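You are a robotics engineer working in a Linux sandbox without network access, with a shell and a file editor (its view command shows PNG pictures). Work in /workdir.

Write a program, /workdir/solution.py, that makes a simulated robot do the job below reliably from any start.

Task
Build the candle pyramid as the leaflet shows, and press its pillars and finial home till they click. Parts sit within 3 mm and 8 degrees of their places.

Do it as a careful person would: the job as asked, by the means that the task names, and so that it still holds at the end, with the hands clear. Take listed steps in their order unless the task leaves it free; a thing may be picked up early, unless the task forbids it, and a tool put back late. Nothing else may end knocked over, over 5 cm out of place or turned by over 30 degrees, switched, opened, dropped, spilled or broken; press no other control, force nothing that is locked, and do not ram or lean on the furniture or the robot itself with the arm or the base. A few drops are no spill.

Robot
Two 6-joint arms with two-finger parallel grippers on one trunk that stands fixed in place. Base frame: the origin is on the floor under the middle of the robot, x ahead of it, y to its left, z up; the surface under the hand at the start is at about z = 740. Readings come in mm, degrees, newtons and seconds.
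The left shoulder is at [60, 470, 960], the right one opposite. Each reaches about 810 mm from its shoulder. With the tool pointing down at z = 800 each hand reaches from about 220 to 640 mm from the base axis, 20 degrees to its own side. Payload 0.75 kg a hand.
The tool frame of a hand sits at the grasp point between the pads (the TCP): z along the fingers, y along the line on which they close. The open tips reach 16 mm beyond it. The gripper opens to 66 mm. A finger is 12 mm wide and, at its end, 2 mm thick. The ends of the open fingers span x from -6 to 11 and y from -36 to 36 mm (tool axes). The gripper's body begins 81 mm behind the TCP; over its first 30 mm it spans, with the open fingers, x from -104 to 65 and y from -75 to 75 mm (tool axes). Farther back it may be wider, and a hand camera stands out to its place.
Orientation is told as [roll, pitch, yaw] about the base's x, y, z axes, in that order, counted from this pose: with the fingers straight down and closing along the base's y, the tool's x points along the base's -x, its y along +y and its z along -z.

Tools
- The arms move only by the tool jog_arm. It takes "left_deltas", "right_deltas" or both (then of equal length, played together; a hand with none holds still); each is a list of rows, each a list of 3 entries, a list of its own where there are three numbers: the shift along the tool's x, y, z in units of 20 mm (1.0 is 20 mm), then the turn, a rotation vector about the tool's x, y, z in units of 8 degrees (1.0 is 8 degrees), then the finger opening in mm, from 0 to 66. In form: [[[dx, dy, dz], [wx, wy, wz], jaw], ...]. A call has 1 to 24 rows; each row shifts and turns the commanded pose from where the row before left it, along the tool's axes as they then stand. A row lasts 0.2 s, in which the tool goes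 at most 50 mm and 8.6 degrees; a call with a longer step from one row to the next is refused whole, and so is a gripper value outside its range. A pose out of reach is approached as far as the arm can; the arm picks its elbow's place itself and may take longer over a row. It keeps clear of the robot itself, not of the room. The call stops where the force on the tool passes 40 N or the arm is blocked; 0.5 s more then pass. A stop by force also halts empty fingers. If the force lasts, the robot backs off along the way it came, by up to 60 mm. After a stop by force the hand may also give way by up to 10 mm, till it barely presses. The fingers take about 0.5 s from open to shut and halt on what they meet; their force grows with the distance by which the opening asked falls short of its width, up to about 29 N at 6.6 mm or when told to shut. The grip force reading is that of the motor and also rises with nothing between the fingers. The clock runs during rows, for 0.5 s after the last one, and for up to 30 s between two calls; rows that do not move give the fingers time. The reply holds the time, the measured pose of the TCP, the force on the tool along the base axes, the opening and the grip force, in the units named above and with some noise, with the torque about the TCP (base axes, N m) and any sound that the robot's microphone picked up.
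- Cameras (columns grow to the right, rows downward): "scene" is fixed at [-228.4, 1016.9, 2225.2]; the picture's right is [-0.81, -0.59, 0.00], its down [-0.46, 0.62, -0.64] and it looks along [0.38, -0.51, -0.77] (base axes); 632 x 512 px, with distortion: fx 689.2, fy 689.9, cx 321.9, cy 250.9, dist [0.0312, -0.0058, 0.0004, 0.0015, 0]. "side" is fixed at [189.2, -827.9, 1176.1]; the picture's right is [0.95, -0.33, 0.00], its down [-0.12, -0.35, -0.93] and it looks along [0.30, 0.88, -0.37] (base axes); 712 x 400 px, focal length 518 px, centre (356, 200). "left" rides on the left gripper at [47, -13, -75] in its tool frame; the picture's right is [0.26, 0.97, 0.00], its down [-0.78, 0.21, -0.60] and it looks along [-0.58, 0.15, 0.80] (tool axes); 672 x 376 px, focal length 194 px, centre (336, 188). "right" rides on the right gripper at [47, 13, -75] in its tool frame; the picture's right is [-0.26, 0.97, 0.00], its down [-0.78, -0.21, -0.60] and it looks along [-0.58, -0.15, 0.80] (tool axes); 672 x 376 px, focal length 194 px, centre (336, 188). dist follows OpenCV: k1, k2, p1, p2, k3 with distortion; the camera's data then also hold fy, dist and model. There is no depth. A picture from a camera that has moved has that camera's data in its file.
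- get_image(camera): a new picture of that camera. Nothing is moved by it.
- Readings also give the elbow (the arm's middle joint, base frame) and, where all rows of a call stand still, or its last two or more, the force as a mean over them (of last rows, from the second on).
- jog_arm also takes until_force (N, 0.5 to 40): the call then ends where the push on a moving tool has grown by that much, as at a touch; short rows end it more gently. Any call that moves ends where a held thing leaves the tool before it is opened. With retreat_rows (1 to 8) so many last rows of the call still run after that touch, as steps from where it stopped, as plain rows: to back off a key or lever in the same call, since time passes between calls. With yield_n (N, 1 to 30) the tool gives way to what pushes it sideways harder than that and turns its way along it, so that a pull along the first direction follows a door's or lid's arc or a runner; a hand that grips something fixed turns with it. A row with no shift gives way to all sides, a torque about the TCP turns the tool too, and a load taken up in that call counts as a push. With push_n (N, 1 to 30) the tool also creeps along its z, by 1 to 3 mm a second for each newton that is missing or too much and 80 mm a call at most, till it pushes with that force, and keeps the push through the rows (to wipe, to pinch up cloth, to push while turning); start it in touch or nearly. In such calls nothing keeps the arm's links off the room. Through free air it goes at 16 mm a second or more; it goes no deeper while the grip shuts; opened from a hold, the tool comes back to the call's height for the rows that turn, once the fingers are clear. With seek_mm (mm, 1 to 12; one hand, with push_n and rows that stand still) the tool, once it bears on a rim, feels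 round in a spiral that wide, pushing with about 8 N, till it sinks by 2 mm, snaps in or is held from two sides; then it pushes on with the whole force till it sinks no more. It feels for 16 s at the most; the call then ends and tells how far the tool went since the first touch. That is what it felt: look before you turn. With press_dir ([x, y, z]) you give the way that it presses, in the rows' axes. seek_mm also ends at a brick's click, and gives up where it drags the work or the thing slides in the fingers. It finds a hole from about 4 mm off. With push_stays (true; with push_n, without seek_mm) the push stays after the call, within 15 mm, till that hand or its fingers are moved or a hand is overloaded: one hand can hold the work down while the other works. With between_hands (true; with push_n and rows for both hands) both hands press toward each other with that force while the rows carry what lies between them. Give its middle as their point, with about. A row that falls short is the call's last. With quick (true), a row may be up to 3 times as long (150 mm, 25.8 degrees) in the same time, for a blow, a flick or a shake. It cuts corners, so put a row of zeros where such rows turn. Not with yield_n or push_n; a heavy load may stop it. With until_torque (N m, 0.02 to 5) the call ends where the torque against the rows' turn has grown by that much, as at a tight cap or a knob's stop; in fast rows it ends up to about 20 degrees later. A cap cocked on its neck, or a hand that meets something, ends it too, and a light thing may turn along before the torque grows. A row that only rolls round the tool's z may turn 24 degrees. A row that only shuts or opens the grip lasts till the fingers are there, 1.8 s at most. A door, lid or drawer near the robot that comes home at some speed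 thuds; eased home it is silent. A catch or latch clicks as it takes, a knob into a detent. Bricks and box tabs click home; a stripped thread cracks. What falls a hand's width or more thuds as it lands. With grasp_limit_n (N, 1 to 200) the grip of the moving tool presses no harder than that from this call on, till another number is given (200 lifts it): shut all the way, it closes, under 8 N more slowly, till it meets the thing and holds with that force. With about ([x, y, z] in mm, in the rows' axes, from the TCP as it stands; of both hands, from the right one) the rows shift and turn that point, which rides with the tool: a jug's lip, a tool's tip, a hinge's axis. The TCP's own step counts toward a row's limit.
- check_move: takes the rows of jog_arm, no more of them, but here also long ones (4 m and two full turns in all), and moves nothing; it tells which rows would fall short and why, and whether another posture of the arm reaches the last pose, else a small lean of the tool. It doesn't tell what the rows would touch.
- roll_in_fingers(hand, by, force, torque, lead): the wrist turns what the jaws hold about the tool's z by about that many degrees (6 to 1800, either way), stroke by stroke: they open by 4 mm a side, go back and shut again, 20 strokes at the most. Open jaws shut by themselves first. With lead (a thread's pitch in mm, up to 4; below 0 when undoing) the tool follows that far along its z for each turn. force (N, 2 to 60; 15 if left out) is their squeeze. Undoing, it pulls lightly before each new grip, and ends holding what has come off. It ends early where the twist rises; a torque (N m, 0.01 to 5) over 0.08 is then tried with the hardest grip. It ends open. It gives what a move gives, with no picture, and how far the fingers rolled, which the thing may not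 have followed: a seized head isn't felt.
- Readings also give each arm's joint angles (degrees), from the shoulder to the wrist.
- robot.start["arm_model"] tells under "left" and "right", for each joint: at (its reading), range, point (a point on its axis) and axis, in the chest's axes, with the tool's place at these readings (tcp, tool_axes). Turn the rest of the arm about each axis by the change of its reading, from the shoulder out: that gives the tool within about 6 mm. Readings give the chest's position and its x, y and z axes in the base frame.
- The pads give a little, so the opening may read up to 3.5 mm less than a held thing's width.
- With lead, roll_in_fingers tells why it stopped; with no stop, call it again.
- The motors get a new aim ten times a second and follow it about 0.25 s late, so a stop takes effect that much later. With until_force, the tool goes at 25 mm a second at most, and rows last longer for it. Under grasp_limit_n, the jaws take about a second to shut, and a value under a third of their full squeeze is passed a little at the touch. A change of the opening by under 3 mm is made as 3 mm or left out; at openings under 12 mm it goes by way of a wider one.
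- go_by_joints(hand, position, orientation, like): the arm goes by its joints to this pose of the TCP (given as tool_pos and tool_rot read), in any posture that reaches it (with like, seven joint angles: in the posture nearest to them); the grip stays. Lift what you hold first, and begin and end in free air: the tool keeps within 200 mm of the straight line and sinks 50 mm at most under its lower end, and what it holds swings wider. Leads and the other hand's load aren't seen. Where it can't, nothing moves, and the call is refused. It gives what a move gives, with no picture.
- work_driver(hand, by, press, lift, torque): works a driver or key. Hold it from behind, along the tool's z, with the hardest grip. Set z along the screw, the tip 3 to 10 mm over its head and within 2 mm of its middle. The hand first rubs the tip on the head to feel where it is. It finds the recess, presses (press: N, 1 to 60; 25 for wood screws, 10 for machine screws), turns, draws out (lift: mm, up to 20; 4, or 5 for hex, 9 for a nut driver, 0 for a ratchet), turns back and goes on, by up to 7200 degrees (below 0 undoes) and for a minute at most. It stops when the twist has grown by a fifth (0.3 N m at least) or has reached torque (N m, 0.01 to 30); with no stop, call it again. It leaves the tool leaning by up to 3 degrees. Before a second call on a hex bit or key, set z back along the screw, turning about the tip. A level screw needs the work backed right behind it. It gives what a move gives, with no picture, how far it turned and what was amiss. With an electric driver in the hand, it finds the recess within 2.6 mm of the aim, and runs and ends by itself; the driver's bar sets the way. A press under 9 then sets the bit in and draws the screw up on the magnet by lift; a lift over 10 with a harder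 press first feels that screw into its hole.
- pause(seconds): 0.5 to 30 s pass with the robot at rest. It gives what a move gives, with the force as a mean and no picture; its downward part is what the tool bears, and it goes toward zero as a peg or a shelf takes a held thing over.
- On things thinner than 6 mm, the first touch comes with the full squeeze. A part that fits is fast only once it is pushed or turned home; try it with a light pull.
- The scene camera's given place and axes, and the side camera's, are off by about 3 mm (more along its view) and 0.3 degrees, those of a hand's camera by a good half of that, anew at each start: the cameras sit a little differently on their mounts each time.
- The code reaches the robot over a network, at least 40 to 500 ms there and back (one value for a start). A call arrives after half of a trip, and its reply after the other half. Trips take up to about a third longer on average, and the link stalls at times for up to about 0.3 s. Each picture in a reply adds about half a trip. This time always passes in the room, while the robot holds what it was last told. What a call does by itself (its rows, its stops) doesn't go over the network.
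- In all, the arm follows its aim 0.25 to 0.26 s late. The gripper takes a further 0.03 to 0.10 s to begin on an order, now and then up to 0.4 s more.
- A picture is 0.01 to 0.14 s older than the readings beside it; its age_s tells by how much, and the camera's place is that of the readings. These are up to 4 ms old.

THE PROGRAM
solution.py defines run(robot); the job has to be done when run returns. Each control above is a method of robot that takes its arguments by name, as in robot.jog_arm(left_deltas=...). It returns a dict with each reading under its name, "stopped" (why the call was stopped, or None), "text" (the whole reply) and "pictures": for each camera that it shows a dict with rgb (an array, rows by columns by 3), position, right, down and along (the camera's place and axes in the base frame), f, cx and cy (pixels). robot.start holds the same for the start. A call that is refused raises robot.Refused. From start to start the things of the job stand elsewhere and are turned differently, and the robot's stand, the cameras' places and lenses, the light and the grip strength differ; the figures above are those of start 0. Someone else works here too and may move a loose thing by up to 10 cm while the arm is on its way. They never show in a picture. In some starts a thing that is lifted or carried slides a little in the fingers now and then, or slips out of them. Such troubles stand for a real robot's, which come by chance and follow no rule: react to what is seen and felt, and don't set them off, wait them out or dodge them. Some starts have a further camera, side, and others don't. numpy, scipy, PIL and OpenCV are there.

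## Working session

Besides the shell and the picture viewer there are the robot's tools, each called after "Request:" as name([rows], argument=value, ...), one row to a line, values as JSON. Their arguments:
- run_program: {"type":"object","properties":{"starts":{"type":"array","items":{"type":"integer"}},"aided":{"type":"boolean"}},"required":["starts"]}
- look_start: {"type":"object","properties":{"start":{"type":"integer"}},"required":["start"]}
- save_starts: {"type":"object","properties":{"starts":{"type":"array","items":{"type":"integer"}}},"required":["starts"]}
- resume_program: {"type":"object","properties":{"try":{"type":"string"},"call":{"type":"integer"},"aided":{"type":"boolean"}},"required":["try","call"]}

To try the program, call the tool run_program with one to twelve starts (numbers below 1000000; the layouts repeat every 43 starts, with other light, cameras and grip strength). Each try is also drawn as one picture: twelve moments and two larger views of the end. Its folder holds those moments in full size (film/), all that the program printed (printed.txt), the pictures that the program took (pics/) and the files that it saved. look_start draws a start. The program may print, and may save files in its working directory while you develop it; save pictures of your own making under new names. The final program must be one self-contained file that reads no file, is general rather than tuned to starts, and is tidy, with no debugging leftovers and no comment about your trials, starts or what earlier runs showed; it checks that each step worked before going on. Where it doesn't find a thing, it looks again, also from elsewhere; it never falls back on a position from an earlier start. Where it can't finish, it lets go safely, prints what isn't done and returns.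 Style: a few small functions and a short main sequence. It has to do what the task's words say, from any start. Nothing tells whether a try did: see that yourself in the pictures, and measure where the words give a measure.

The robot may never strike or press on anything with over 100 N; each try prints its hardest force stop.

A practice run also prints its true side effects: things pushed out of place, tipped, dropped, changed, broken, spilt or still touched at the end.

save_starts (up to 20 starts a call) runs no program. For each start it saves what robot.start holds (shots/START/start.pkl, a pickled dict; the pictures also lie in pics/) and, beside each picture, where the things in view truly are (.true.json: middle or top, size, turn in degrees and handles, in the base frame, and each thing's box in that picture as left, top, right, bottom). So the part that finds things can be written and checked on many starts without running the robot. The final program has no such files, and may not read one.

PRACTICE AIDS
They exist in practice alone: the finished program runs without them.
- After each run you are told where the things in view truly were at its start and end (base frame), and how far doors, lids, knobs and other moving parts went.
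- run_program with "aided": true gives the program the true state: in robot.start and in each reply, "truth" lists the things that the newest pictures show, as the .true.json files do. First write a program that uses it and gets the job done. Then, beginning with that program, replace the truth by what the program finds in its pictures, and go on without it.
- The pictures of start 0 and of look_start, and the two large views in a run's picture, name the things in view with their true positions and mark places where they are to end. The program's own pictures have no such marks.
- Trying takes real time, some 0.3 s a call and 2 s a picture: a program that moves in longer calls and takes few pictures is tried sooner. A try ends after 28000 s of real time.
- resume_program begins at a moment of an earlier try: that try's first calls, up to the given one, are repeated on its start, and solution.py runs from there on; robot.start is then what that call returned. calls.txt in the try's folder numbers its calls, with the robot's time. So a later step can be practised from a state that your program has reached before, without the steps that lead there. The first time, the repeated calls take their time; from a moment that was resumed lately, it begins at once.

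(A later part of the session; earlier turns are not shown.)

```bash
cd /workdir; cat src/p5_arm.py src/p4_view.py
```

```text
# ---------------------------------------------------------------- arms

SHOULDERS = {"left": (60, 470, 960), "right": (60, -470, 960)}
JOINT_LOW = np.array([-120, -95, 20, -168, 16, -168])
JOINT_HIGH = np.array([120, 68, 168, 168, 120, 168])
JOINT_SLACK = np.array([5, 1.5, 6, 8, 8, 8])
JOINT_AXES = (2, 1, 1, 0, 1, 0)
UPPER_ARM, FOREARM, HAND = (60, 0, 300), 300, 199.7
STIFFNESS = np.array([43, 265, 227, 78, 37, 10.4])
ARM_MODEL_ERROR = (0.25, 0.25, 0.25, 0.07, 0.07, 0.07)
EMPTY = 1.5


class Trouble(Exception):
    """A step that didn't work out, with the thing that may be elsewhere than it was thought to be."""

    def __init__(self, text, suspect=None):
        super().__init__(text)
        self.suspect = suspect


def joint_frames(q):
    """The frames of the six joints and of the tool, seen from the shoulder."""
    links = (turn("z", q[0]), turn("y", q[1]), shift(*UPPER_ARM) @ turn("y", q[2] - 90),
             shift(FOREARM) @ turn("x", q[3]), turn("y", q[4]), turn("x", q[5]), shift(HAND) @ turn("y", 90))
    return list(itertools.accumulate(links, np.matmul))


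def joint_jacobian(q):
    """The tool's step (mm and degrees) per degree of each joint."""
    *frames, tool = joint_frames(q)
    axes = np.array([F[:3, k] for F, k in zip(frames, JOINT_AXES)])
    levers = tool[:3, 3] - np.array(frames)[:, :3, 3]
    return np.c_[np.radians(np.cross(axes, levers)), axes].T


def joint_solution(T):
    """Joints for tool poses seen from the shoulder, with the wrist bent down (out of reach: a straight arm)."""
    x, y, z = np.moveaxis(T[..., :3, 3] - HAND * T[..., :3, 2], -1, 0)
    upper, offset = math.hypot(*UPPER_ARM), math.atan2(UPPER_ARM[0], UPPER_ARM[2])
    waist, reach = np.arctan2(y, x), np.sqrt(x * x + y * y + z * z)
    lift = np.arccos(np.clip((upper ** 2 + reach ** 2 - FOREARM ** 2) / (2 * upper * reach), -1, 1))
    elbow = np.arccos(np.clip((reach ** 2 - upper ** 2 - FOREARM ** 2) / (2 * upper * FOREARM), -1, 1)) + offset
    shoulder = np.arctan2(np.hypot(x, y), z) - lift - offset
    slope = shoulder + elbow
    along = np.stack([np.cos(waist) * np.sin(slope), np.sin(waist) * np.sin(slope), np.cos(slope)], -1)
    across = np.stack([-np.sin(waist), np.cos(waist), 0 * waist], -1)
    M = np.stack([along, across, np.cross(along, across)], -2) @ T[..., :3, :3]
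    wrist = [np.arctan2(M[..., 1, 2], -M[..., 2, 2]), np.arccos(np.clip(M[..., 0, 2], -1, 1)),
             np.arctan2(M[..., 0, 1], -M[..., 0, 0])]
    return np.degrees(np.stack([waist, shoulder, elbow, *wrist], -1))


def friction_band(q):
    """Middle and half width of the band by which the motors' aim leads the joints (degrees)."""
    _, _, elbow, wrist, pitch, _, tool = joint_frames(q)
    levers = np.array([elbow[:3, 3], wrist[:3, 3] - elbow[:3, 3], 80 * tool[:3, 2]])
    loads = np.cross(UP, levers) / 100
    shoulder_load, elbow_load = np.array([[1, 0.8, 0.3], [0, 0.8, 0.3]]) @ loads @ elbow[:3, 1]
    middle = [0, -0.27 * shoulder_load, -0.15 * elbow_load, -0.6 * loads[2] @ wrist[:3, 0], 0, 0]
    return np.array(middle), np.array([0.11, 0.19 * max(shoulder_load, 1.5), 0.41, 0.08, 0.17, 0.04])


def rows_between(poses, opening):
    """The rows of jog_arm that lead through these tool poses."""
    steps = [step_between(np.eye(4), inverse(A) @ B) for A, B in zip(poses, poses[1:])]
    return [[(s[:3] / 20).tolist(), (s[3:] / 8).tolist(), float(opening)] for s in steps]


class Linkage(Node):
    """The six joints, whose unknowns are the offsets of their readings."""

    def __init__(self, parent):
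        super().__init__(np.eye(4), parent)
        self.q, self.offsets = np.zeros(6), np.zeros(6)

    def spread(self):
        return self.parent.spread() @ joint_jacobian(self.q + self.offsets)

    def correct(self, step):
        self.offsets = self.offsets + step
        self.local = joint_frames(self.q + self.offsets)[-1]


class Arm:
    """An arm with its gripper and camera. Joint values are readings; poses are estimates of the true ones."""

    def __init__(self, robot, side, belief):
        self.robot, self.side, self.belief = robot, side, belief
        self.stand = belief.reset(Node(shift(*SHOULDERS[side])), (5, 5, 5, 0.4, 0.4, 0.4))
        self.linkage = belief.reset(Linkage(self.stand), (0.7, 0.5, 0.5, 3, 3, 3))
        self.tool = belief.reset(Node(np.eye(4), self.linkage), ARM_MODEL_ERROR)
        self.mounts = [inverse(self.read_pose(robot.start)) @ camera_pose(robot.start["pictures"][side])]
        self.camera = belief.reset(Node(self.mounts[0], self.tool), (1.3, 1.3, 1.3, 0.2, 0.2, 0.2))
        self.fingers = [Body(kind, np.eye(4), self.tool) for kind in ("finger", "other finger")]
        self.palm = Body("palm", np.eye(4), self.tool)
        self.read(robot.start)
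        self.opening, self.gain, self.trim = 66.0, 1.0, np.zeros((2, 6))
        self.work = self.held = self.grip = None
        self.slipped, self.setbacks = False, 0
        self.aim, self.astray = self.q + friction_band(self.q)[0], False

    @property
    def q(self):
        return self.linkage.q

    @property
    def empty(self):
        """Whether the shut fingers hold nothing. Their width doesn't tell that for a thin blade."""
        return self.width < EMPTY and (self.slipped or self.grip.width > 2 * EMPTY)

    def read_pose(self, reply):
        spin = Rotation.from_euler("xyz", reply[self.side + "_tool_rot"], degrees=True).as_matrix()
        return pose(reply[self.side + "_tool_pos"], spin * [-1, 1, -1])

    def read(self, reply):
        self.width, self.force = reply[self.side + "_width"], np.array(reply[self.side + "_contact_force"])
        for finger, sign in zip(self.fingers, (1, -1)):
            finger.local = shift(0, sign * self.width / 2)
        self.reading = self.read_pose(reply)
        self.take_pose(self.reading)

    def take_pose(self, T):
        self.assume(joint_solution(inverse(shift(*SHOULDERS[self.side])) @ T))

    def assume(self, q):
        self.belief.fade(self.tool, math.exp(-(np.linalg.norm(q - self.q) + 1) / 25), ARM_MODEL_ERROR)
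        self.linkage.q = q
        self.linkage.correct(np.zeros(6))

    def pose_at(self, q):
        return self.stand.T @ joint_frames(q + self.linkage.offsets)[-1] @ self.tool.local

    def joints_for(self, T):
        return joint_solution(inverse(self.stand.T) @ T @ inverse(self.tool.local)) - self.linkage.offsets

    def lead(self, q, heading):
        """By how much the aim has to lead joints that move in these directions (-1 to 1)."""
        middle, half = friction_band(q)
        return middle + self.trim[0] + heading * (half + self.trim[1])

    def follow(self, path, speed=230.0, free=True):
        """Go through joint waypoints at about this speed (mm/s). Moves in free air improve the friction model."""
        if (np.minimum(path[-1] - JOINT_LOW, JOINT_HIGH - path[-1]) < -JOINT_SLACK).any():
            raise Trouble("out of reach")
        aims, points = [self.aim], [self.q, *path]
            heading = np.clip((b - a) / 0.05, -1, 1)
            aims += [a + self.lead(a, heading), b + self.lead(b, heading)]
        self.jog(paced(aims, speed))
        error = points[-1] - self.q
        dev_follow(self, error, heading, free)  #dev
        if free and (self.astray or np.abs(error).max() > 1.5):
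            self.aim, self.astray = self.aim - 0.7 * error, False
        elif free:
            self.trim += np.clip(error, -0.4, 0.4) * [0.2 + 0 * heading, 0.06 * heading]

    def slide(self, T, speed=120.0, free=True):
        """Move the tool along a straight line."""
        step = step_between(self.tool.T, T)
        shares = np.linspace(0, 1, 2 + int(np.linalg.norm(step / (15, 15, 15, 6, 6, 6))))[1:]
        self.follow([self.joints_for(nudged(self.tool.T, share * step)) for share in shares], speed, free)

    def push_down(self, forces, give):
        """Push straight down at the fingertips, ever harder, till there is a click or the tool sinks by too much."""
        start, drift = self.tool.T, np.zeros(6)
        for force in forces:
            sunk = start[2, 3] - self.tool.T[2, 3]
            if self.work.clicked or sunk > give:
                break
            q = self.joints_for(shift(0, 0, -sunk) @ start)
            drift += 0.6 * (q - self.q)
            levers = np.degrees(lever(12 * start[:3, 2]) @ joint_jacobian(q + self.linkage.offsets))[2] / 1000
            bend = np.degrees(-force * levers / STIFFNESS)
            aims = paced([self.aim, q + drift + bend + self.lead(q, np.tanh(3 * bend))], 70)
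            self.jog(aims + aims[-1:] * 2)
            log("  push", force, "bend", bend, "force", self.force, "moved", step_between(start, self.tool.T), "dq", self.q - q, self.width)  #dev
        self.follow([self.q], 90, free=False)

    def jog(self, aims):
        """Send the motors through these aims, one row each."""
        for k in range(0, len(aims), 24):
            poses = [joint_frames(q)[-1] for q in [self.aim, *aims[k:k + 24]]]
            try:
                reply = self.robot.jog_arm(**{self.side + "_deltas": rows_between(poses, self.opening)})
            except self.robot.Refused as refusal:
                raise Trouble(str(refusal)) from refusal
            self.aim = aims[k:k + 24][-1]
            if self.work and re.search("heard:.*(snap|click)", reply["text"]):
                self.work.clicked = True
            self.read(reply)
            if reply["stopped"] or "out of reach" in reply["text"]:
                middle, half = friction_band(self.q)
                self.aim, self.astray = self.q + np.clip(0, middle - half, middle + half), True
                self.slipped |= "left the tool" in reply["text"]
                raise Trouble(reply["stopped"] or "out of reach")

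    def set_opening(self, opening):
        self.opening = opening
        self.jog([self.aim] * 2)

    def picture(self):
        picture = self.robot.get_image(camera=self.side)["pictures"][self.side]
        self.mounts.append(inverse(self.reading) @ camera_pose(picture))
        mount = nudged(self.mounts[0], np.mean([step_between(self.mounts[0], M) for M in self.mounts], 0))
        self.take_pose(camera_pose(picture) @ inverse(mount))
        return picture

    def view(self, picture, q):
        """The view of a picture that was taken at these joints."""
        view = View(picture, self.gain)
        view.arm, view.q = self, q
        return self.place(view)

    def place(self, view):
        """Give a view the pose that is now believed for it, with the fingers and what they hold."""
        now = self.tool.T
        then = self.pose_at(view.q) @ inverse(now)
        view.T = then @ self.camera.T
        view.hand = [Body(body.kind, then @ body.T) for body in self.fingers + [self.held] if body]
        return view


def paced(points, speed, swing=7.8):
    """Joint values, one per row, along straight joint paths through the points, with a soft start and end."""
    dense = np.vstack([points[0]] + [np.linspace(a, b, 2 + int(np.abs(b - a).max() / 6))[1:]
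                                     for a, b in zip(points, points[1:])])
    poses = [joint_frames(q)[-1] for q in dense]
    steps = np.array([step_between(A, B) for A, B in zip(poses, poses[1:])])
    effort = np.max([np.linalg.norm(steps[:, :3], axis=1) / (0.2 * speed), np.linalg.norm(steps[:, 3:], axis=1) / swing,
                     np.abs(np.diff(dense, axis=0)).max(1) / 12], 0)
    ends = np.r_[0, np.cumsum(effort + 1e-6)]
    count = math.ceil(ends[-1] + 1)
    shares = np.r_[0.5, np.ones(count - 2), 0.5]
    at = np.cumsum(shares) / shares.sum() * ends[-1]
    return list(np.array([np.interp(at, ends, column) for column in dense.T]).T)


# ---------------------------------------------------------------- pictures

SAMPLE_GAP = 2.5
LIT_TABLE = np.array([175, 185, 162])
SEARCH = np.arange(-8.0, 8.1, 0.5)


def colour_features(rgb):
    r, g, b = np.moveaxis(np.log(rgb + 10.0), -1, 0)
    return np.stack([(r + g + b) / 3, r - g, b - g], -1)


def colour_table():
    """For 64 levels of red, green and blue: how well each colour class explains them (0 to 1)."""
    features = colour_features(np.moveaxis(np.mgrid[2:256:4, 2:256:4, 2:256:4], 0, -1).reshape(-1, 3))
    fit = np.zeros((len(features), BLACK + 1), np.float32)
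    for colour, mean, root in COLOURS:
        z = (features - mean) @ np.array(root)
        fit[:, colour] += abs(np.linalg.det(root)) * (1 + (z * z).sum(1) / 6) ** -4.5
    return (fit / (fit.max(1, keepdims=True) + 0.01)) ** 0.7


def table_gain(pictures):
    """The colour gain that gives the lit table, which fills most of the work area, its usual colour."""
    spots, samples = np.mgrid[280:680:6, -600:600:6, TABLE_Z:TABLE_Z + 1].reshape(3, -1).T, []
    for view in map(View, pictures):
        uv = view.project(spots)
        u, v = uv[view.inside(uv) & (np.linalg.norm(spots - view.T[:3, 3], axis=1) < 450)].astype(int).T
        samples.append(view.rgb[v, u])
    rgb = np.vstack(samples)
    rgb = rgb[colour_features(rgb)[:, 0] > 4.5]
    chroma = colour_features(rgb)[:, 1:]
    table = rgb[np.linalg.norm(chroma - np.median(chroma, 0), axis=1) < 0.08]
    low, high = np.percentile(table.sum(1), (50, 85))
    return LIT_TABLE / np.median(table[(table.sum(1) >= low) & (table.sum(1) <= high)], 0)


def camera_pose(picture):
    axes = np.array([picture[k] for k in ("right", "down", "along")]).T
    return pose(picture["position"], Rotation.from_matrix(axes).as_matrix())


class View:
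    """One picture of a hand camera, and the camera's pose."""

    def __init__(self, picture, gain=1.0):
        self.rgb = picture["rgb"].astype(np.float32) * np.float32(gain)
        self.f, self.centre = picture["f"], np.array([picture["cx"], picture["cy"]]) - PIXEL_OFFSET
        self.size = np.array(self.rgb.shape[1::-1])
        self.T = camera_pose(picture)
        level = np.minimum(cv2.GaussianBlur(self.rgb, (0, 0), 0.6), 255).astype(np.int32) // 4
        self.code = (level[..., 0] * 64 + level[..., 1]) * 64 + level[..., 2]

    def pixels(self, points):
        """Pixels of points in the camera's frame."""
        return self.centre + self.f * points[..., :2] / np.maximum(points[..., 2:], 1.0)

    def project(self, points):
        return self.pixels(apply(inverse(self.T), points))

    def rays(self, uv):
        return np.c_[(uv - self.centre) / self.f, np.ones(len(uv))] @ self.T[:3, :3].T

    def inside(self, uv, margin=2):
        return ((uv > margin) & (uv < self.size - 1 - margin)).all(-1)

    def agreement(self, uv, colour):
        """How well the pixels at uv show these colours (0 to 1)."""
        u, v = (np.clip(uv[..., k] + 0.5, 0, self.size[k] - 1).astype(int) for k in (0, 1))
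        return COLOUR_FIT[self.code[v, u], colour]

    def cast(self, uv, bodies):
        """What the model shows at these pixels: depth, body index (-1: none), colour and normal."""
        rays = self.rays(uv)
        depth = np.where(rays[:, 2] < -0.01, (TABLE_Z - 0.3 - self.T[2, 3]) / np.minimum(rays[:, 2], -0.01), 1e5)
        owner, colour, normal = np.full(len(uv), -1), np.full(len(uv), TABLE), np.tile(UP, (len(uv), 1))
        for i, body in enumerate(bodies):
            corners = apply(inverse(self.T) @ body.T, body.shape.corners)
            box = self.pixels(corners)
            low, high = box.min(1), box.max(1)
            behind = corners[..., 2].min(1) < 1
            low[behind], high[behind] = -1e9, 1e9
            near = np.flatnonzero(((uv > low.min(0)) & (uv < high.max(0))).all(1))
            if not len(near):
                continue
            origin, local = apply(inverse(body.T), self.T[:3, 3]), rays[near] @ body.T[:3, :3]
            u, v = uv[near].T
            within = (u > low[:, :1]) & (u < high[:, :1]) & (v > low[:, 1:]) & (v < high[:, 1:])
            for k in np.flatnonzero(within.any(1)):
                t, n = body.shape.cast(origin, local[within[k]], k)
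                index = near[within[k]]
                closer = t < depth[index]
                index = index[closer]
                depth[index], owner[index], colour[index] = t[closer], i, body.shape.colours[k]
                normal[index] = n[closer] @ body.T[:3, :3].T
        return depth, owner, colour, normal

    def paint(self, bodies):
        """A quick picture of the colours that the model expects."""
        canvas = np.full(self.code.shape, TABLE, np.uint8)
        solids = [(colour, apply(body.T, rings.reshape(-1, 3))) for body in bodies for colour, rings in body.shape.solids]
        for colour, points in sorted(solids, key=lambda solid: solid[1][:, 2].max()):
            points = apply(inverse(self.T), points)
            if points[:, 2].max() > 5:
                hull = cv2.convexHull(np.clip(self.pixels(points) * 4, -1e5, 1e5).astype(np.int32))
                cv2.fillConvexPoly(canvas, hull, int(colour), shift=2)
        return canvas

    def outline(self, body):
        """Evenly spaced points on a body's silhouette and creases, with their directions (camera frame)."""
        T = inverse(self.T) @ body.T
        a, b, first, second = np.moveaxis(body.shape.edges, 1, 0)
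        eye = inverse(T)[:3, 3] - a
        front = np.c_[(eye * first).sum(1), (eye * second).sum(1)] > 0
        index = np.flatnonzero((front[:, 0] != front[:, 1]) | (front[:, 0] & body.shape.sharp))
        a, b = apply(T, a[index]), apply(T, b[index])
        pieces = np.ceil(np.linalg.norm(b - a, axis=1) / 10 + 1e-9).astype(int)
        edge = np.repeat(np.arange(len(index)), pieces)
        start = (np.arange(len(edge)) - (np.cumsum(pieces) - pieces)[edge]) / pieces[edge]
        p, q = (a[edge] + (b - a)[edge] * s[:, None] for s in (start, start + 1 / pieces[edge]))
        seen = (np.minimum(p[:, 2], q[:, 2]) > 15) & (self.inside(self.pixels(p)) | self.inside(self.pixels(q)))
        ends = np.r_[0, np.cumsum(np.linalg.norm(self.pixels(q) - self.pixels(p), axis=1) * seen)]
        at = np.arange(SAMPLE_GAP / 2, ends[-1], SAMPLE_GAP)
        piece = np.searchsorted(ends, at) - 1
        edge = edge[piece]
        along = start[piece] + (at - ends[piece]) / np.diff(ends)[piece] / pieces[edge]
        return a[edge] + (b - a)[edge] * along[:, None], unit(b - a)[edge], np.c_[index[edge], along]


class Edges:
    """The edges of some bodies that the model expects to be visible in a view."""

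    def __init__(self, view, bodies, wanted):
        outlines = [view.outline(bodies[i]) for i in wanted]
        self.body = np.repeat(wanted, [len(o[0]) for o in outlines])
        points, tangents, self.source = (np.concatenate(column) for column in zip(*outlines))
        self.uv, self.depth, self.points = view.pixels(points), points[:, 2], apply(view.T, points)
        self.across = unit((view.pixels(points + 0.1 * tangents) - self.uv)[:, ::-1] * [1, -1])
        self.keep(view.inside(self.uv, 4) & (view.cast(self.uv, bodies)[0] > self.depth - 0.4))
        sides = np.concatenate([self.uv - 0.9 * self.across, self.uv + 0.9 * self.across])
        _, owner, colour, normal = (x.reshape(2, len(self.uv), *x.shape[1:]) for x in view.cast(sides, bodies))
        self.colour, self.owner, self.lit = colour.T, owner.T, normal[1, :, 2] - normal[0, :, 2]
        crease = ((normal[0] * normal[1]).sum(1) < 0.6) & (colour[0] != BLACK)
        self.keep(((colour[0] != colour[1]) | crease) & (self.owner == self.body[:, None]).any(1))
        finger = np.array([body.kind.endswith("finger") for body in bodies] + [False])
        self.keep(finger[self.body] | ~finger[self.owner].any(1))

    def keep(self, mask):
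        self.__dict__ = {name: value[mask] for name, value in vars(self).items()}

    def evidence(self, view, scale=1.0):
        """For each edge and each offset across it: how much the picture looks like this edge there."""
        scale = np.reshape(scale, (-1, 1))
        across = (scale * self.across)[:, None]
        uv = (self.uv[:, None] + SEARCH[:, None] * across).astype(np.float32)
        along = (0.8 * across[..., ::-1] * [1, -1]).astype(np.float32)
        line = sum(cv2.remap(view.rgb, uv + k * along, None, cv2.INTER_CUBIC, borderMode=cv2.BORDER_REPLICATE)
                   for k in (-1, 0, 1)) / 3
        change = line[:, 3:] + line[:, 2:-1] - line[:, 1:-2] - line[:, :-3]
        slope = np.linalg.norm(change, axis=2) / 3
        left, peak, right = slope[:, :-2], slope[:, 1:-1], slope[:, 2:]
        is_peak = (peak >= left) & (peak > right)
        offset = SEARCH[2:-3] + 0.25 + 0.25 * (left - right) / np.minimum(left - 2 * peak + right, -1e-6) * is_peak
        contrast = peak / (line[:, 2:-3].mean(2) + 50)
        strength = is_peak * contrast ** 2 / (contrast ** 2 + 0.1 ** 2)
        for side, sign in enumerate((-1, 1)):
            beside = self.uv[:, None] + (offset + 1.4 * sign)[..., None] * across
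            colour = self.colour[:, side, None]
            strength *= 0.06 + np.maximum(view.agreement(beside, colour), 0.5 * (colour == HOLE))
        same = self.colour[:, 0] == self.colour[:, 1]
        brighter = np.where(same, np.tanh(3 * self.lit), np.tanh(4 * np.diff(LIGHTNESS[self.colour])[:, 0]))
        agrees = brighter[:, None] * change[:, 1:-1].sum(2) / (3 ** 1.5 * peak + 1e-6)
        return offset * scale, strength * np.clip(0.8 + agrees, 0.05, 1) * np.where(same, 0.6, 1)[:, None]

    def pull(self, view):
        """Pixels by which each edge moves across itself per mm that its point moves in the base frame."""
        tilt = -(self.across * (self.uv - view.centre)).sum(1) / view.f
        return view.f / self.depth[:, None] * np.c_[self.across, tilt] @ view.T[:3, :3].T

    def jacobian(self, view, centre):
        """Pixels per mm and degree of a step of the edges' body about this centre."""
        pull = self.pull(view)
        return np.c_[pull, np.cross(self.points - centre, pull) * np.pi / 180]


def soft_match(offset, strength, expected, sigma):
    """The likeliest miss of each edge from its expected offset, and the trust in it."""
    miss = offset - expected[:, None]
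    weight = strength * np.exp(-0.5 * (miss / np.reshape(sigma, (-1, 1))) ** 2)
    total = weight.sum(1)
    return (weight * miss).sum(1) / (total + 1e-9), total / (total + 0.15)
```

```bash
cd /workdir; cat src/p1_geo.py src/p2_shapes.py; cat src/p3_parts.txt | cut -c1-400; cat lib.py dev17.py devsol.py
```

```text
# ---------------------------------------------------------------- geometry

UP = np.array([0.0, 0.0, 1.0])
TABLE_Z = 740.0
BOARD_Z = 748.0


def unit(v):
    return v / np.maximum(np.linalg.norm(v, axis=-1, keepdims=True), 1e-9)


def shift(x=0.0, y=0.0, z=0.0):
    T = np.eye(4)
    T[:3, 3] = x, y, z
    return T


def turn(axis, degrees):
    """Rotation about the x, y or z axis as a 4 x 4 pose."""
    i, j = {"x": (1, 2), "y": (2, 0), "z": (0, 1)}[axis]
    T = np.eye(4)
    T[i, i] = T[j, j] = math.cos(math.radians(degrees))
    T[j, i] = math.sin(math.radians(degrees))
    T[i, j] = -T[j, i]
    return T


def pose(position, rotation):
    T = np.eye(4)
    T[:3, :3], T[:3, 3] = rotation, position
    return T


def inverse(T):
    return pose(-T[:3, :3].T @ T[:3, 3], T[:3, :3].T)


def apply(T, points):
    return np.asarray(points, float) @ T[:3, :3].T + T[:3, 3]


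def nudged(T, step):
    """T shifted by step[:3] (mm) and turned about its origin by step[3:] (degrees), in outer axes."""
    return pose(T[:3, 3] + step[:3], cv2.Rodrigues(np.radians(step[3:]))[0] @ T[:3, :3])


def step_between(A, B):
    """The step that nudges A into B."""
    spin = Rotation.from_matrix(B[:3, :3] @ A[:3, :3].T).as_rotvec(degrees=True)
    return np.r_[B[:3, 3] - A[:3, 3], spin]


def angle_between(a, b):
    return math.degrees(math.acos(np.clip(unit(a) @ unit(b), -1, 1)))


def bearing(v):
    return math.degrees(math.atan2(v[1], v[0]))


def tool_pose(x, y, z, heading, tilt):
    """A tool pose whose fingers lean from straight down toward a heading."""
    return shift(x, y, z) @ turn("z", heading) @ turn("y", 180 - tilt)


# ---------------------------------------------------------------- shapes

TABLE, BOARD, WOOD, BLADE, WHITE, RED, GREEN, BRASS, HOLE, BLACK = range(10)


def turned(colour, *profile, at=(0, 0)):
    """A convex solid of revolution from (z, radius) pairs."""
    n = 8 * int(np.clip(round(max(r for _, r in profile) ** 0.5 * 0.8), 2, 8))
    a = np.arange(n) * 2 * np.pi / n
    grow = 2 / (1 + math.cos(np.pi / n))
    rings = [np.c_[at[0] + grow * r * np.cos(a), at[1] + grow * r * np.sin(a), 0 * a + z] for z, r in profile]
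    return [(colour, np.array(rings))]


def rod(colour, z0, z1, radius, at=(0, 0)):
    return turned(colour, (z0, radius), (z1, radius), at=at)


def socket(colour, z0, z1, radius, bore, at=(0, 0)):
    return rod(colour, z0, z1, radius, at) + rod(HOLE, z1, z1 + 0.05, bore, at)


def stack(colour, *levels):
    """A convex solid from rectangles (z, x0, x1, y0, y1)."""
    rings = [[(x0, y0, z), (x1, y0, z), (x1, y1, z), (x0, y1, z)] for z, x0, x1, y0, y1 in levels]
    return [(colour, np.array(rings, float))]


def block(colour, x0, x1, y0, y1, z0, z1):
    return stack(colour, (z0, x0, x1, y0, y1), (z1, x0, x1, y0, y1))


def leaf(colour, thickness, *outline):
    """A flat convex solid that is symmetric about x, from (x, half width) pairs."""
    ring = [(x, -w) for x, w in outline] + [(x, w) for x, w in outline[::-1]]
    return [(colour, np.array([[(x, y, z) for x, y in ring] for z in (-thickness / 2, thickness / 2)]))]


def copies(solids, poses):
    return [(colour, apply(T, rings)) for T in poses for colour, rings in solids]


def mirrored(solids):
    return [(colour, rings[:, ::-1] * [1, -1, 1]) for colour, rings in solids]


class Shape:
    """Convex solids with the face planes and edges that are needed to draw them."""

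    def __init__(self, solids):
        self.solids = solids
        self.colours = np.array([colour for colour, _ in solids])
        self.planes, edges = [], []
        for _, rings in solids:
            after = np.roll(rings, -1, 1)
            side = unit(np.cross(after[:-1] - rings[:-1] + after[1:] - rings[1:], rings[1:] - rings[:-1]))
            cap = np.ones_like(rings[:1]) * unit(np.cross(rings[0], after[0]).sum(0))
            faces = np.concatenate([-cap, side, cap])
            normals = np.vstack([-cap[0, 0], cap[0, 0], *side])
            anchors = np.vstack([rings[0, 0], rings[-1, 0], *rings[:-1]])
            self.planes.append((normals, (normals * anchors).sum(1)))
            edges.append(np.stack([rings, after, faces[:-1], faces[1:]], 2).reshape(-1, 4, 3))
            edges.append(np.stack([rings[:-1], rings[1:], side, np.roll(side, 1, 1)], 2).reshape(-1, 4, 3))
        self.edges = np.concatenate(edges)
        self.sharp = (self.edges[:, 2] * self.edges[:, 3]).sum(1) < 0.75
        low = np.array([rings.min((0, 1)) for _, rings in solids])
        high = np.array([rings.max((0, 1)) for _, rings in solids])
        self.corners = np.stack([np.where(pick, high, low) for pick in np.ndindex(2, 2, 2)], 1)
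        self.middle = (low.min(0) + high.max(0)) / 2
        self.vertices = np.vstack([rings.reshape(-1, 3) for _, rings in solids])
        self.radius = np.linalg.norm(self.vertices - self.middle, axis=1).max()
        self.low, self.high = low, high

    def gaps(self, points, limit=15.0):
        """About how far each point lies outside the shape, up to a limit; below zero inside."""
        def within(xyz, low, high):
            inner = (xyz > (low - limit)[:, None]) & (xyz < (high + limit)[:, None])
            return np.flatnonzero(inner[0] & inner[1] & inner[2])
        gap = np.full(len(points), float(limit))
        near = within(points.T, self.low.min(0), self.high.max(0))
        xyz = np.ascontiguousarray(points.T[:, near])
        for low, high, (normals, offsets) in zip(self.low, self.high, self.planes if len(near) else []):
            index = within(xyz, low, high)
            gap[near[index]] = np.minimum(gap[near[index]], (normals @ xyz[:, index] - offsets[:, None]).max(0))
        return gap

    @functools.cache
    def skin(self, spacing):
        """Points on the surface about this far apart, and their colours."""
        points, colours = [], []
        for colour, rings in self.solids:
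            rings = np.concatenate([rings[:1].mean(1, keepdims=True) + 0 * rings[:1], rings,
                                    rings[-1:].mean(1, keepdims=True) + 0 * rings[:1]])
            for a, b in zip(rings, rings[1:]):
                up = np.linspace(0, 1, 2 + int(2 * np.linalg.norm(b - a, axis=1).max() / spacing))[:, None, None]
                ring = a + up * (b - a)
                side = np.roll(ring, -1, 1) - ring
                along = np.linspace(0, 1, 2 + int(2 * np.linalg.norm(side, axis=2).max() / spacing))[:-1]
                points.append((ring + along[:, None, None, None] * side).reshape(-1, 3))
                colours.append(np.full(len(points[-1]), colour))
        points, colours = np.vstack(points), np.concatenate(colours)
        index = np.unique(np.round(points / spacing) @ [1, 1e3, 1e6], return_index=True)[1]
        index = index[self.gaps(points[index], 1) > -0.2]
        return points[index], colours[index]

    def cast(self, origin, rays, k):
        """Distance along each ray to solid k (inf for a miss) and the normal there."""
        normals, offsets = self.planes[k]
        slope = rays @ normals.T + 1e-12
        t = (offsets - normals @ origin) / slope
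        entries = np.where(slope < 0, t, -np.inf)
        face = entries.argmax(1)
        enter = entries[np.arange(len(rays)), face]
        hit = (enter < np.where(slope > 0, t, np.inf).min(1)) & (enter > 0)
        return np.where(hit, enter, np.inf), normals[face]


CUPS = [(x * 50, y * 60) for x in (1, -1) for y in (1, -1)]
PILLAR_SOCKETS = [(x * 66, 0) for x in (1, -1)]
FIGURE_SOCKETS = [turn("z", 60 + 120 * k) @ shift(31) for k in range(3)]
SLOTS = [turn("z", 60 * k) @ shift(17.35) for k in range(6)]
BLADE_PITCH = shift(0, 0, 11) @ turn("x", 39.2)
CANDLE_STANDS = [(0, y) for y in (93, 31, -31, -93)]
PILLAR_STANDS = [(79.8~, 92.9~), (80~, -2.3~)]
SPINDLE_STAND = (79.9~, -96.9~)
FIGURE_STANDS = [(-65~, -41.9~), (-155.1~, -41.8~), (-110.1~, -101.9~)]
VANE_STANDS = [shift(-180.3~ + 48 * k, 147.1~, 15.5~) @ turn("z", -90) for k in range(6)]
FINIAL_STAND = (-30.1~, -60.8~)
DISC = 16.8~
PLATE = 22.1~

SOLIDS = {
    "base": rod(HOLE, 0, 11.3, 97.3) + turned(WOOD, (11.3, 97.7), (DISC, 92.8))
    + socket(BRASS, DISC, 29.7~, 10.7~, 4.2~)
    + copies(socket(WOOD, DISC, 29.6~, 10.7~, 4~), [shift(*at) for at in PILLAR_SOCKETS])
    + copies(rod(BRASS, DISC, DISC + 1, 15.5~) + socket(BRASS, DISC, 30.6~, 9.4~, 7.2~), [shift(*at) for at in CUPS]),
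    "turntable": rod(BRASS, 0, 18, 3) + rod(WHITE, 18, PLATE, 44) + socket(WOOD, PLATE, 41.6~, 7.6~, 2.9~)
    + copies(socket(WOOD, PLATE, 30.9~, 7.7~, 3.9~), FIGURE_SOCKETS),
    "fir": rod(WOOD, 0, 9, 3.5) + rod(WOOD, 9, 18, 5.5) + turned(GREEN, (18.3~, 12~), (32, 5.9~))
    + turned(GREEN, (31.9~, 10~), (44, 3.9~)) + turned(GREEN, (44.2~, 7.5~), (57, 0.5)),
    "toadstool": rod(WOOD, 0, 9, 3.5) + rod(WHITE, 8.7~, 31, 8~)
    + turned(RED, (30.2~, 12.4~), (34, 12.5~), (40, 10.3~), (43, 7.7~), (45, 2)),
    "snowman": rod(WOOD, 0, 9, 3.5) + turned(WHITE, (9.1~, 7.3~), (13, 10.8~), (19, 11.2~), (25, 11.1~), (30, 6))
    + turned(WHITE, (29, 5.5), (32, 7.4~), (37, 8.3~), (42.5, 7.5~)) + rod(BLACK, 42, 44.1~, 8.7~) + rod(BLACK, 43, 52.1~, 5.4~),
    "candle": turned(RED, (0, 6.9), (62.8~, 6.9), (69.6~, 1.5)),
    "pillar": rod(WOOD, 0, 14, 4) + rod(WOOD, 13, 25~, 8) + rod(RED, 17, 20.5, 8.2)
    + turned(WOOD, (24, 6.1~), (45, 7.5~), (82, 5.8~))
    + turned(WOOD, (82, 5.7), (91.6~, 7.5~), (113.9~, 8~)) + rod(RED, 106.3~, 109.8~, 8.2)
    + rod(WOOD, 113, 125.4~, 3.9~),
    "spindle": rod(BRASS, 0, 110, 2.6~) + rod(RED, 108~, 120, 7.2~) + rod(RED, 120.1~, 121.7~, 13.8~)
    + turned(BRASS, (121, 3.7), (135, 3.7), (137, 2)),
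    "yoke": block(RED, -60, 60, -8~, 8~, 0.9~, 9.8~)
    + copies(socket(WOOD, 0, 10, 11.9~, 4.2~), [shift(*at) for at in PILLAR_SOCKETS]) + socket(WOOD, 0, 10, 12.1~, 3.1~),
    "hub": rod(WOOD, 0, 18.1, 27.1) + rod(WOOD, 18, 28.1, 2.9) + copies(block(HOLE, -5, 5, -2.5, 2.5, 18.9, 19), SLOTS),
    "vane": stack(WOOD, (-15.1, -3.8, 3.8, -1.3, 1.3), (-13, -5, 5, -2.5, 2.5), (0, -5, 5, -2.5, 2.5))
    + block(WOOD, -5, 24, -2.55, 2.55, 0, 18.8)
    + copies(leaf(BLADE, 1.6, (20.9, 6.3), (78.9, 20.5), (83.3, 18.5), (88.3, 8.5), (90, 3)), [BLADE_PITCH]),
    "finial": rod(HOLE, -0.05, 0, 3.1) + rod(RED, 0, 7.9, 7.3) + rod(RED, 7, 28, 5.35)
    + turned(RED, (23.7, 5.1), (26.7, 7.8), (35.1, 7.8), (45.5, 0.7)),
    "right board": block(BOARD, -182.5~, 111.3~, -131.1~, 127.1~, -8, 0)
    + copies(socket(BOARD, 0, 11.3~, 12.1~, 8.1~), [shift(*at) for at in CANDLE_STANDS])
    + copies(socket(BOARD, 0, 12.9~, 8.9~, 4.5), [shift(*at) for at in PILLAR_STANDS])
    + copies(socket(BOARD, 0, 7.2~, 9.1~, 4.6~), [shift(*at) for at in FIGURE_STANDS])
    + rod(BOARD, 0, 23~, 8.1~, SPINDLE_STAND) + socket(BOARD, 0, 15~, 9.3~, 4.5, (-125.7~, 69.5~)),
    "left board": block(BOARD, -207.9~, 86.7~, -90.2~, 168.5~, -8, 0) + socket(BOARD, 0, 9.4~, 12.5~, 8.1~, FINIAL_STAND)
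    + copies(block(BOARD, -9~, 9~, -6.8~, 6.8~, -15.5, -0.4~), VANE_STANDS),
    "leaflet": copies(block(WHITE, 0, 2, -210~, 210~, 0, 297~), [turn("y", 29~)]),
    "pyramid": rod(WOOD, 0, 140, 85) + rod(WOOD, 155, 205, 110),
    "palm": block(BLACK, -32, 32, -79, 79, -115, -77) + block(BLACK, 20, 69, -40, 40, -115, -68)
    + stack(BLACK, (-138, -80, -66, -29, 29), (-118, -116, -30, -29, 29), (-92, -105, -96, -29, 29))
    + block(BLACK, -70, 0, -29, 29, -140, -105) + block(BLACK, -42, 42, -48, 48, -245, -111),
    "finger": stack(BLACK, (-37, -19.4~, 19.2~, 4.7~, 27~), (-10, -9.4~, 14.5~, 2~, 15.5~), (15.6~, -0.3~, 9.2~, -0.6~, 1.3~))
    + stack(BLACK, (-75, -23, 24, 8, 24), (-56, -25, 21, 6.3, 24), (-37, -19.6, 19, 5, 24))
    + copies(rod(BLACK, 4, 24.8~, 9~), [shift(19.1~, 0, -48.6~) @ turn("x", -90)]),
}
import re,copy,collections,contextlib,math,numpy as np,cv2,json,os,itertools,functools,glob
from scipy.spatial.transform import Rotation
from scipy.spatial import cKDTree
cv2.setNumThreads(1)
G=globals()
def src(n): return open(os.environ.get('SRC','/workdir/src')+'/'+n).read()
def _ex(n): exec(compile(src(n).replace('~','') if n.endswith('txt') else src(n),'/workdir/src/'+n,'exec'),G)
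for n in ('p1_geo.py','p2_shapes.py','p3_parts.txt'): _ex(n)
SOLIDS['other finger']=mirrored(SOLIDS['finger'])
SHAPES={k:Shape(v) for k,v in SOLIDS.items()}
PIXEL_OFFSET=0.5
RGB=np.array([(150,172,150),(85,45,25),(205,175,105),(205,195,150),(200,195,188),(160,30,25),(25,80,35),(170,120,30),(45,30,15),(22,22,20)],float)
LIGHTNESS=np.log(RGB.mean(1))
COLOURS=json.load(open('/workdir/colours.json'))
for n in sorted(os.listdir(os.environ.get('SRC','/workdir/src'))):
    if n>'p3z' and n.endswith('.py'): _ex(n)
COLOUR_FIT=colour_table()
DEV=dict(R=None,quiet=False)
def log(*a):
    R=DEV['R']
    if R: R.pr(*a)
    elif not DEV['quiet']: print(*a)
def dev_look(shop,arm,view,doubted):
    R=DEV['R']
    if R:
        R.note(what='look',side=arm.side,T=view.T.copy(),gain=arm.gain,bodies=[(b.kind,b.T.copy(),view.scores.get(b),b is arm.held) for b in shop.bodies+arm.fingers],q=arm.q.copy(),tool=arm.tool.T.copy())
        d=[(b.kind,int(view.scores[b][0]),round(float(view.scores[b][1]),2)) for b in doubted if 'finger' not in b.kind]
        if d: R.pr('   doubted',*d)
np.set_printoptions(precision=2,suppress=True,linewidth=200,legacy='1.25')
import pickle
def dev_follow(arm,error,heading,free):
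    R=DEV['R']
    if R:
        R.note(what='go',side=arm.side,error=error,q=arm.q.copy(),aim=arm.aim.copy(),heading=heading,trim=arm.trim.copy(),free=free,held=arm.held and arm.held.kind)
        if free and (arm.astray or abs(error).max()>1.5): R.pr('  astray',error)
def dev_step(shop,name):
    R=DEV['R'];log('STEP',name)
    if R:
        for a in shop.arms:a.robot=None
        pickle.dump(shop,open(f'ck{R.n}.pkl','wb'))
        for a in shop.arms:a.robot=R
import sys; sys.path.insert(0,'/workdir')
import lib
from lib import *
from rec import Rec
import traceback,time
_step=lib.dev_step
def step(shop,name):
    _step(shop,name)
    if time.time()-DEV['R'].t0>DEV['limit']: raise TimeoutError
lib.G['dev_step']=step
def bench(shop):
    hub=shop.one('hub');shop.one('base').seat=0
    xy=np.mgrid[320:520:10,-160:200:10].reshape(2,-1).T
    P=np.vstack([apply(b.T,b.shape.skin(8)[0]) for b in shop.bodies if b is not hub]);room=cKDTree(P[P[:,2]>BOARD_Z+1,:2]).query(xy)[0]
    F=[floor_heights(shop.bodies,xy+w) for w in 30*(np.array(list(np.ndindex(3,3)))-1)]
    room[(np.ptp(F,axis=0)>0)|~shop.on_table(xy,45)]=0
    k=(np.minimum(room,115)-np.linalg.norm(xy-(360,-40),axis=1)/8).argmax();log('HUB TO',xy[k],room[k])
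    try:
        places=[shift(*xy[k],F[4][k])]
        pick(shop,plan_aside(shop,hub,places),hub);set_down(shop,hub,places)
    except Trouble as t: log('TROUBLE hub',t);recover(shop,t.suspect)
    def nxt(shop):
        V=shop.all('vane');done=sum(v.seat is not None for v in V)
        loose=[v for v in V if v.seat is None and (not v.parent or holder(shop,v))]
        if done>=4: return None
        if loose: return f'vane {done+1}',fit_part,loose
        f=shop.one('finial')
        if f.seat is None: return 'finial 1',fit_part,[f]
        if not f.clicked: return 'click',press_home,f
    lib.G['next_step']=nxt;lib.G['TRIES']=6;lib.G['turn_rotor']=lambda *a:False
    log('END',lib.build(shop))
def run(robot):
    R=DEV['R']=Rec(robot);start=int(os.getcwd().split('start')[-1])
    DEV['skip']=[];DEV['limit']=33*60
    DEV['passing']=TAB_GRIPS if start in (11,12,18) else BLADE_GRIPS
    try:
        shop=Workshop(R);find_things(shop)
        if start>100:
            DEV['skip']=['fir','toadstool','snowman','candle']
            lib.build(shop)
        else: bench(shop)
    except Exception: R.pr(traceback.format_exc())
    print('ok',R.t)
import sys; sys.path.insert(0,'/workdir')
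import lib
from lib import *
from rec import Rec
import traceback,time
_press=lib.press_home
def press(shop,part):
    part.presses=getattr(part,'presses',0)+1
    try: _press(shop,part)
    finally:
        if part.presses>=3: part.clicked=True
lib.G['press_home']=press
_build=lib.build
def build(shop):
    while (r:=_build(shop)) and r.split()[0] in ('fir','toadstool','snowman','candle','vane') and r.split()[0] not in DEV['skip']:
        log('GIVING UP',r);DEV['skip'].append(r.split()[0]);lib.clear_hands(shop)
        for b in list(shop.missing): shop.missing.remove(b);shop.things.remove(b)
    return r
lib.G['build']=build
_step=lib.dev_step
def step(shop,name):
    _step(shop,name)
    if time.time()-DEV['R'].t0>DEV['limit']: raise TimeoutError
lib.G['dev_step']=step
def run(robot):
    R=DEV['R']=Rec(robot);start=int(os.getcwd().split('start')[-1])
    DEV['skip']=[];DEV['limit']=125*60
    try: lib.run(R)
    except Exception: R.pr(traceback.format_exc())
    print('ok',R.t)
```

```bash
cd /workdir; sed -n 305,348p src/p9_skills.py; cat /tmp/lg; cat /tmp/sh.py; cat /tmp/v2.py; cat rec.py; cat /tmp/mock.py; cat /tmp/t19.py
```

```text
        set_down(shop, part, places)


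def hemmed_in(shop, part):
    """Whether a loose part can be taken now, but hardly once the pyramid stands beside it."""
    base = shop.one("base")
    if part.parent or np.linalg.norm(part.middle - base.middle) > 240:
        return False
    places = resting_places(shop, part)
    now, later = (plan_aside(shop, part, places, *more).cost for more in ([], [Body("pyramid", base.T)]))
    return later > max(now + 2, AWKWARD)


def lay_aside(shop, part):
    """Lay a part somewhere that is well clear of the other things."""
    places = resting_places(shop, part)
    if not holder(shop, part):
        pick(shop, plan_aside(shop, part, places), part)
    set_down(shop, part, places)


# ---------------------------------------------------------------- the pyramid

AWKWARD, TRIES = 7.0, 8
SEAT = 15.8
YOKE_TOP = TABLE_Z + SEAT + 124
SEATS = {
    "turntable": ("base", [shift(0, 0, SEAT)]),
    "fir": ("turntable", [shift(0, 0, PLATE) @ FIGURE_SOCKETS[0]]),
    "toadstool": ("turntable", [shift(0, 0, PLATE) @ FIGURE_SOCKETS[1]]),
    "snowman": ("turntable", [shift(0, 0, PLATE) @ FIGURE_SOCKETS[2]]),
    "candle": ("base", [shift(*at, SEAT) for at in CUPS]),
    "pillar": ("base", [shift(*at, SEAT) for at in PILLAR_SOCKETS]),
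    "yoke": ("base", [shift(0, 0, SEAT + 114)]),
    "spindle": ("turntable", [shift(0, 0, PLATE)]),
    "hub": ("spindle", [shift(0, 0, 121.7)]),
    "vane": ("hub", [shift(0, 0, 19) @ slot for slot in SLOTS]),
    "finial": ("hub", [shift(0, 0, 19)]),
}


def seat_pose(shop, kind, k):
    """Where a part of this kind belongs, as the things that hold it now stand."""
    parent, seats = SEATS[kind]
#!/bin/bash
# lg run start from to [extra filter]
awk -v a=$3 -v b=$4 '{n=substr($1,2)+0; if(n>=a&&n<=b) print}' /workdir/runs/$1_start$2/out.txt | grep -v "None stops so far: [0-9]*$${5:+\\|$5}" | sed 's/^\[\([0-9]*\) [0-9]* [0-9]*\]/\1/;s/  */ /g;s/\[ /[/g;s/ \]/]/g;s/\(0\.[0-9][0-9]\)[0-9]*/\1/g' | cut -c1-${W:-170}
import sys;sys.path.insert(0,'/workdir')
from vt import *
from rec import records
import pickle,time,lib
@functools.cache
def looks(run):
    out={};pic=None
    for r in records(run):
        if r['name']=='get_image': pic=list(r['reply']['pictures'].values())[0]
        if r['name']=='note' and r['what']=='look':
            v=View(pic,r['gain']);v.T=r['T'];v.note=r;v.bodies=[Body(k,T) for k,T,_,_ in r['bodies']];v.sc=[s for _,_,s,_ in r['bodies']];out[r['n']]=v
    return out
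def draw(v,k=2,box=None,gamma=.7,label=''):
    want=[i for i,s in enumerate(v.sc) if s is not None];E=Edges(v,v.bodies,want)
    tr=soft_match(*E.evidence(v),np.zeros(len(E.uv)),.8)[1]
    im=overlay(v,E,k,box,np.clip(tr*1.5,0,1),gamma);cv2.putText(im,label,(5,20),0,.7,(0,255,255),2);return im
def show(items,k=1.6,box=(40,376,100,572),n=2,name='a'):
    cv2.imwrite(f'/workdir/v/{name}.png',grid([draw(looks(run)[c],k,box,label=f'{run[-7:]} {c}') for run,c in items],n))
if __name__=='__main__':
    run=sys.argv[1];show([(f'{run}_start{s}',c) for s,c in eval(sys.argv[2])],*eval(sys.argv[3]) if len(sys.argv)>3 else ())
from cr import *
def crop2(v,idx,m,r,S,draw):
    d=unit(m-v.T[:3,3]);rr=unit(np.cross(d,UP));u=np.cross(rr,d)
    a,c=np.meshgrid(np.linspace(-r,r,S),np.linspace(r,-r,S))
    uv=v.project(m+a[...,None]*rr+c[...,None]*u).astype('f4')
    im=(255*(np.clip(v.rgb[...,::-1],0,255)/255)**.9).astype('u1')
    o=cv2.remap(im,uv[...,0],uv[...,1],cv2.INTER_CUBIC)
    for i,col in zip(idx if draw else [],((255,255,0),(255,0,255))):
        E=Edges(v,v.bodies,[i]);P=E.points-v.T[:3,3];P=P/(P@d)[:,None]*np.linalg.norm(m-v.T[:3,3])
        for x,y in zip(P@rr,P@u): cv2.circle(o,(int((x+r)/2/r*(S-1)*8),int((r-y)/2/r*(S-1)*8)),10,col,-1,cv2.LINE_AA,3)
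    return o
def sheet(run,items,kind,target,r=25,S=390,n=4,at=(0,0,3),name='a',both=True):
    ims=[]
    for s,c in items:
        v=looks(f'{run}_start{s}')[c];i=nearest(v,kind);m=apply(v.bodies[i].T,at);j=nearest(v,target,m)
        for d in ((False,True) if both else (True,)): ims.append(lab(crop2(v,[i,j],m,r,S,d),f'{s} {c} {v.note["side"]} {v.sc[i] and round(v.sc[i][1],2)} d{np.linalg.norm(m-v.T[:3,3]):.0f}'))
    cv2.imwrite(f'/workdir/v/{name}.png',grid(ims,n))
if __name__=='__main__':
    sheet(sys.argv[1],eval(sys.argv[2]),sys.argv[3],sys.argv[4],**eval('dict(%s)'%(sys.argv[5] if len(sys.argv)>5 else '')))
import pickle,time,os,sys
class Rec:
    """records every call to log.pk"""
    def __init__(s,robot):
        s.robot=robot;s.start=robot.start;s.Refused=robot.Refused;s.part=0;s.f=open('log00.pk','wb');s.n=0;s.t=robot.start.get('t',0);s.t0=time.time();s.put(dict(name='start',reply=dict(robot.start)))
        s.out=open('out.txt','w')
    def put(s,x):
        if s.f.tell()>15e6: s.f.close();s.part+=1;s.f=open('log%02d.pk'%s.part,'wb')
        pickle.dump(x,s.f);s.f.flush()
    def pr(s,*a): print('[%d %.0f %.0f]'%(s.n,s.t,time.time()-s.t0),*a,file=s.out,flush=True)
    def note(s,**k): s.put(dict(name='note',n=s.n,**k))
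    def __getattr__(s,name):
        def call(**k):
            try: r=getattr(s.robot,name)(**k)
            except s.Refused as e:
                s.pr('REFUSED',name,e);s.put(dict(name=name,args=k,refused=str(e)));raise
            s.n+=1;s.t=r.get('t',s.t);s.put(dict(name=name,args=k,reply=dict(r),n=s.n))
            x=[l for l in r['text'].split('\n') if not l.startswith(('left_','right_','chest','t:','left joints','right joints','stops so far'))]
            if name!='get_image' and (x or r['stopped']): s.pr('>>',r['stopped'],*x)
            return r
        return call
def records(run):
    import glob
    for name in sorted(glob.glob(f'/workdir/runs/{run}/log*.pk')):
        f=open(name,'rb')
        while 1:
            try: yield pickle.load(f)
            except (EOFError,pickle.UnpicklingError): break
from t14 import *
class Mock:
    """kinematic robot: follows its command exactly"""
    def __init__(s,shop):
        s.shop=shop;s.cmd={a.side:joint_frames(a.aim)[-1] for a in shop.arms};s.t=0;s.calls=0;s.pushing=False;s.head=0
    def jog_arm(s,**k):
        a=[a for a in s.shop.arms if a.side+'_deltas' in k][0];h=a.side
        q=a.q
        for d,w,o in k[h+'_deltas']:
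            assert np.linalg.norm(d)<=2.5 and np.linalg.norm(w)*8<=8.6,(d,w)
            s.cmd[h]=s.cmd[h]@nudged(np.eye(4),np.r_[np.array(d)*20,np.array(w)*8]);s.t+=.2
            u=joint_solution(s.cmd[h]);mid,half=friction_band(u-friction_band(u)[0]);q=np.clip(q,u-mid-half,u-mid+half)
        s.t+=.8;s.calls+=1
        if s.pushing: q=a.q
        T=shift(*SHOULDERS[h])@joint_frames(q)[-1]
        return {h+'_tool_pos':T[:3,3],h+'_tool_rot':Rotation.from_matrix(T[:3,:3]*[-1,1,-1]).as_euler('xyz',degrees=True),h+'_width':o if o else a.grip.width-1,h+'_contact_force':[0,0,0],'stopped':None,'text':'heard: snap' if s.pushing else ''}
    Refused=KeyboardInterrupt
class SC(dict):
    def get(s,k,d=None): return (100,.6)
class V: scores=SC()
def mockshop(s):
    shop=pickle.load(open(f'/tmp/shop{s}.pkl','rb'));M=Mock(shop)
    for a in shop.arms:
        a.robot=M;a.astray=False;a.work=None;a.slipped=False;a.setbacks=0;a.palm=Body('palm',np.eye(4),a.tool);a.assume(a.joints_for(own_side(a,*SURVEY[-1])));a.trim*=0;a.aim=a.q+a.lead(a.q,0);M.cmd[a.side]=joint_frames(a.aim)[-1]
    def look(arm): M.t+=.7;return V()
    shop.look=look
    for b in shop.things+[f for a in shop.arms for f in a.fingers]: b.shape=SHAPES[b.kind]
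    for b in shop.all('vane'): b.local=b.local@shift(1,0,-.9)
    return shop,M
_push=Arm.push_down
def pd(a,*x): a.robot.pushing=True;_push(a,*x);a.robot.pushing=False
Arm.push_down=pd
_lg=lib.let_go
def lg2(shop,arm,part):
    r=_lg(shop,arm,part)
    if part.parent is None and part.kind!='base': part.local=shift(0,0,3)@part.local
    return r
lib.G['let_go']=lg2
V.scores=SC();Workshop.turn_round=lambda *a:False
Workshop.follow_spin=lambda *a:None
Workshop.look_again=lambda *a:None
def scatter(shop,seed,n):
    """new random poses for the finial, hub and n loose vanes"""
    rng=np.random.default_rng(seed);board=shop.one('left board');V_=shop.all('vane')
    for v,st in zip(V_,VANE_STANDS): shop.settle(v,board,board.T@st,(1,.5,.3,2,2,2))
    loose=[V_[i] for i in rng.choice(6,n,replace=False)]+[shop.one('finial')]
    for b in loose: shop.lose(b)
    for b in loose:
        ob=Obstacles([x for x in shop.bodies if x.kind!='left board'])
        while 1:
            P=[T for T in resting_poses(b.kind) if T[2,2]<.9];xy=apply(board.T,[rng.uniform(-215,90),rng.uniform(-130,150),0])[:2]
            T=shift(*xy,floor_heights(shop.bodies,xy[None])[0])@P[rng.integers(len(P))]
            if ob.distance(b.shape,T)>3 and shop.on_table(xy[None],25)[0] and Obstacles([board]).distance(b.shape,shift(0,0,1)@T)>0: break
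        shop.settle(b,None,T,(1,1,1,2,2,2))
if __name__=='__main__':
    keep=sys.argv[2].split(',')
    def lg(*a):
        if a[0].strip() in keep: print('%.1f'%(time.time()-t0),*a)
    lib.G['log']=lg
    for s in eval(sys.argv[1]):
        shop,M=mockshop(s%100)
        if s>=100: scatter(shop,s,s//100%5)
        t0=time.time();r=build(shop);print('==',s,r,'cpu %.0f sim %.0f calls %d'%(time.time()-t0,M.t,M.calls),shop.one('base').T[:2,3],flush=True)
from mock import *
keep=sys.argv[2].split(',')
def lg(*a):
    if a[0].strip() in keep: print('%.1f'%(time.time()-t0),*a)
lib.G["log"]=lg;lib.G["TRIES"]=4
for s in eval(sys.argv[1]):
    shop,M=mockshop(s%100)
    if s>=100: scatter(shop,s,s//100%5)
    t0=time.time();r=build(shop);print('==',s,r,'cpu %.0f sim %.0f calls %d'%(time.time()-t0,M.t,M.calls),shop.one('base').T[:2,3],flush=True)
```

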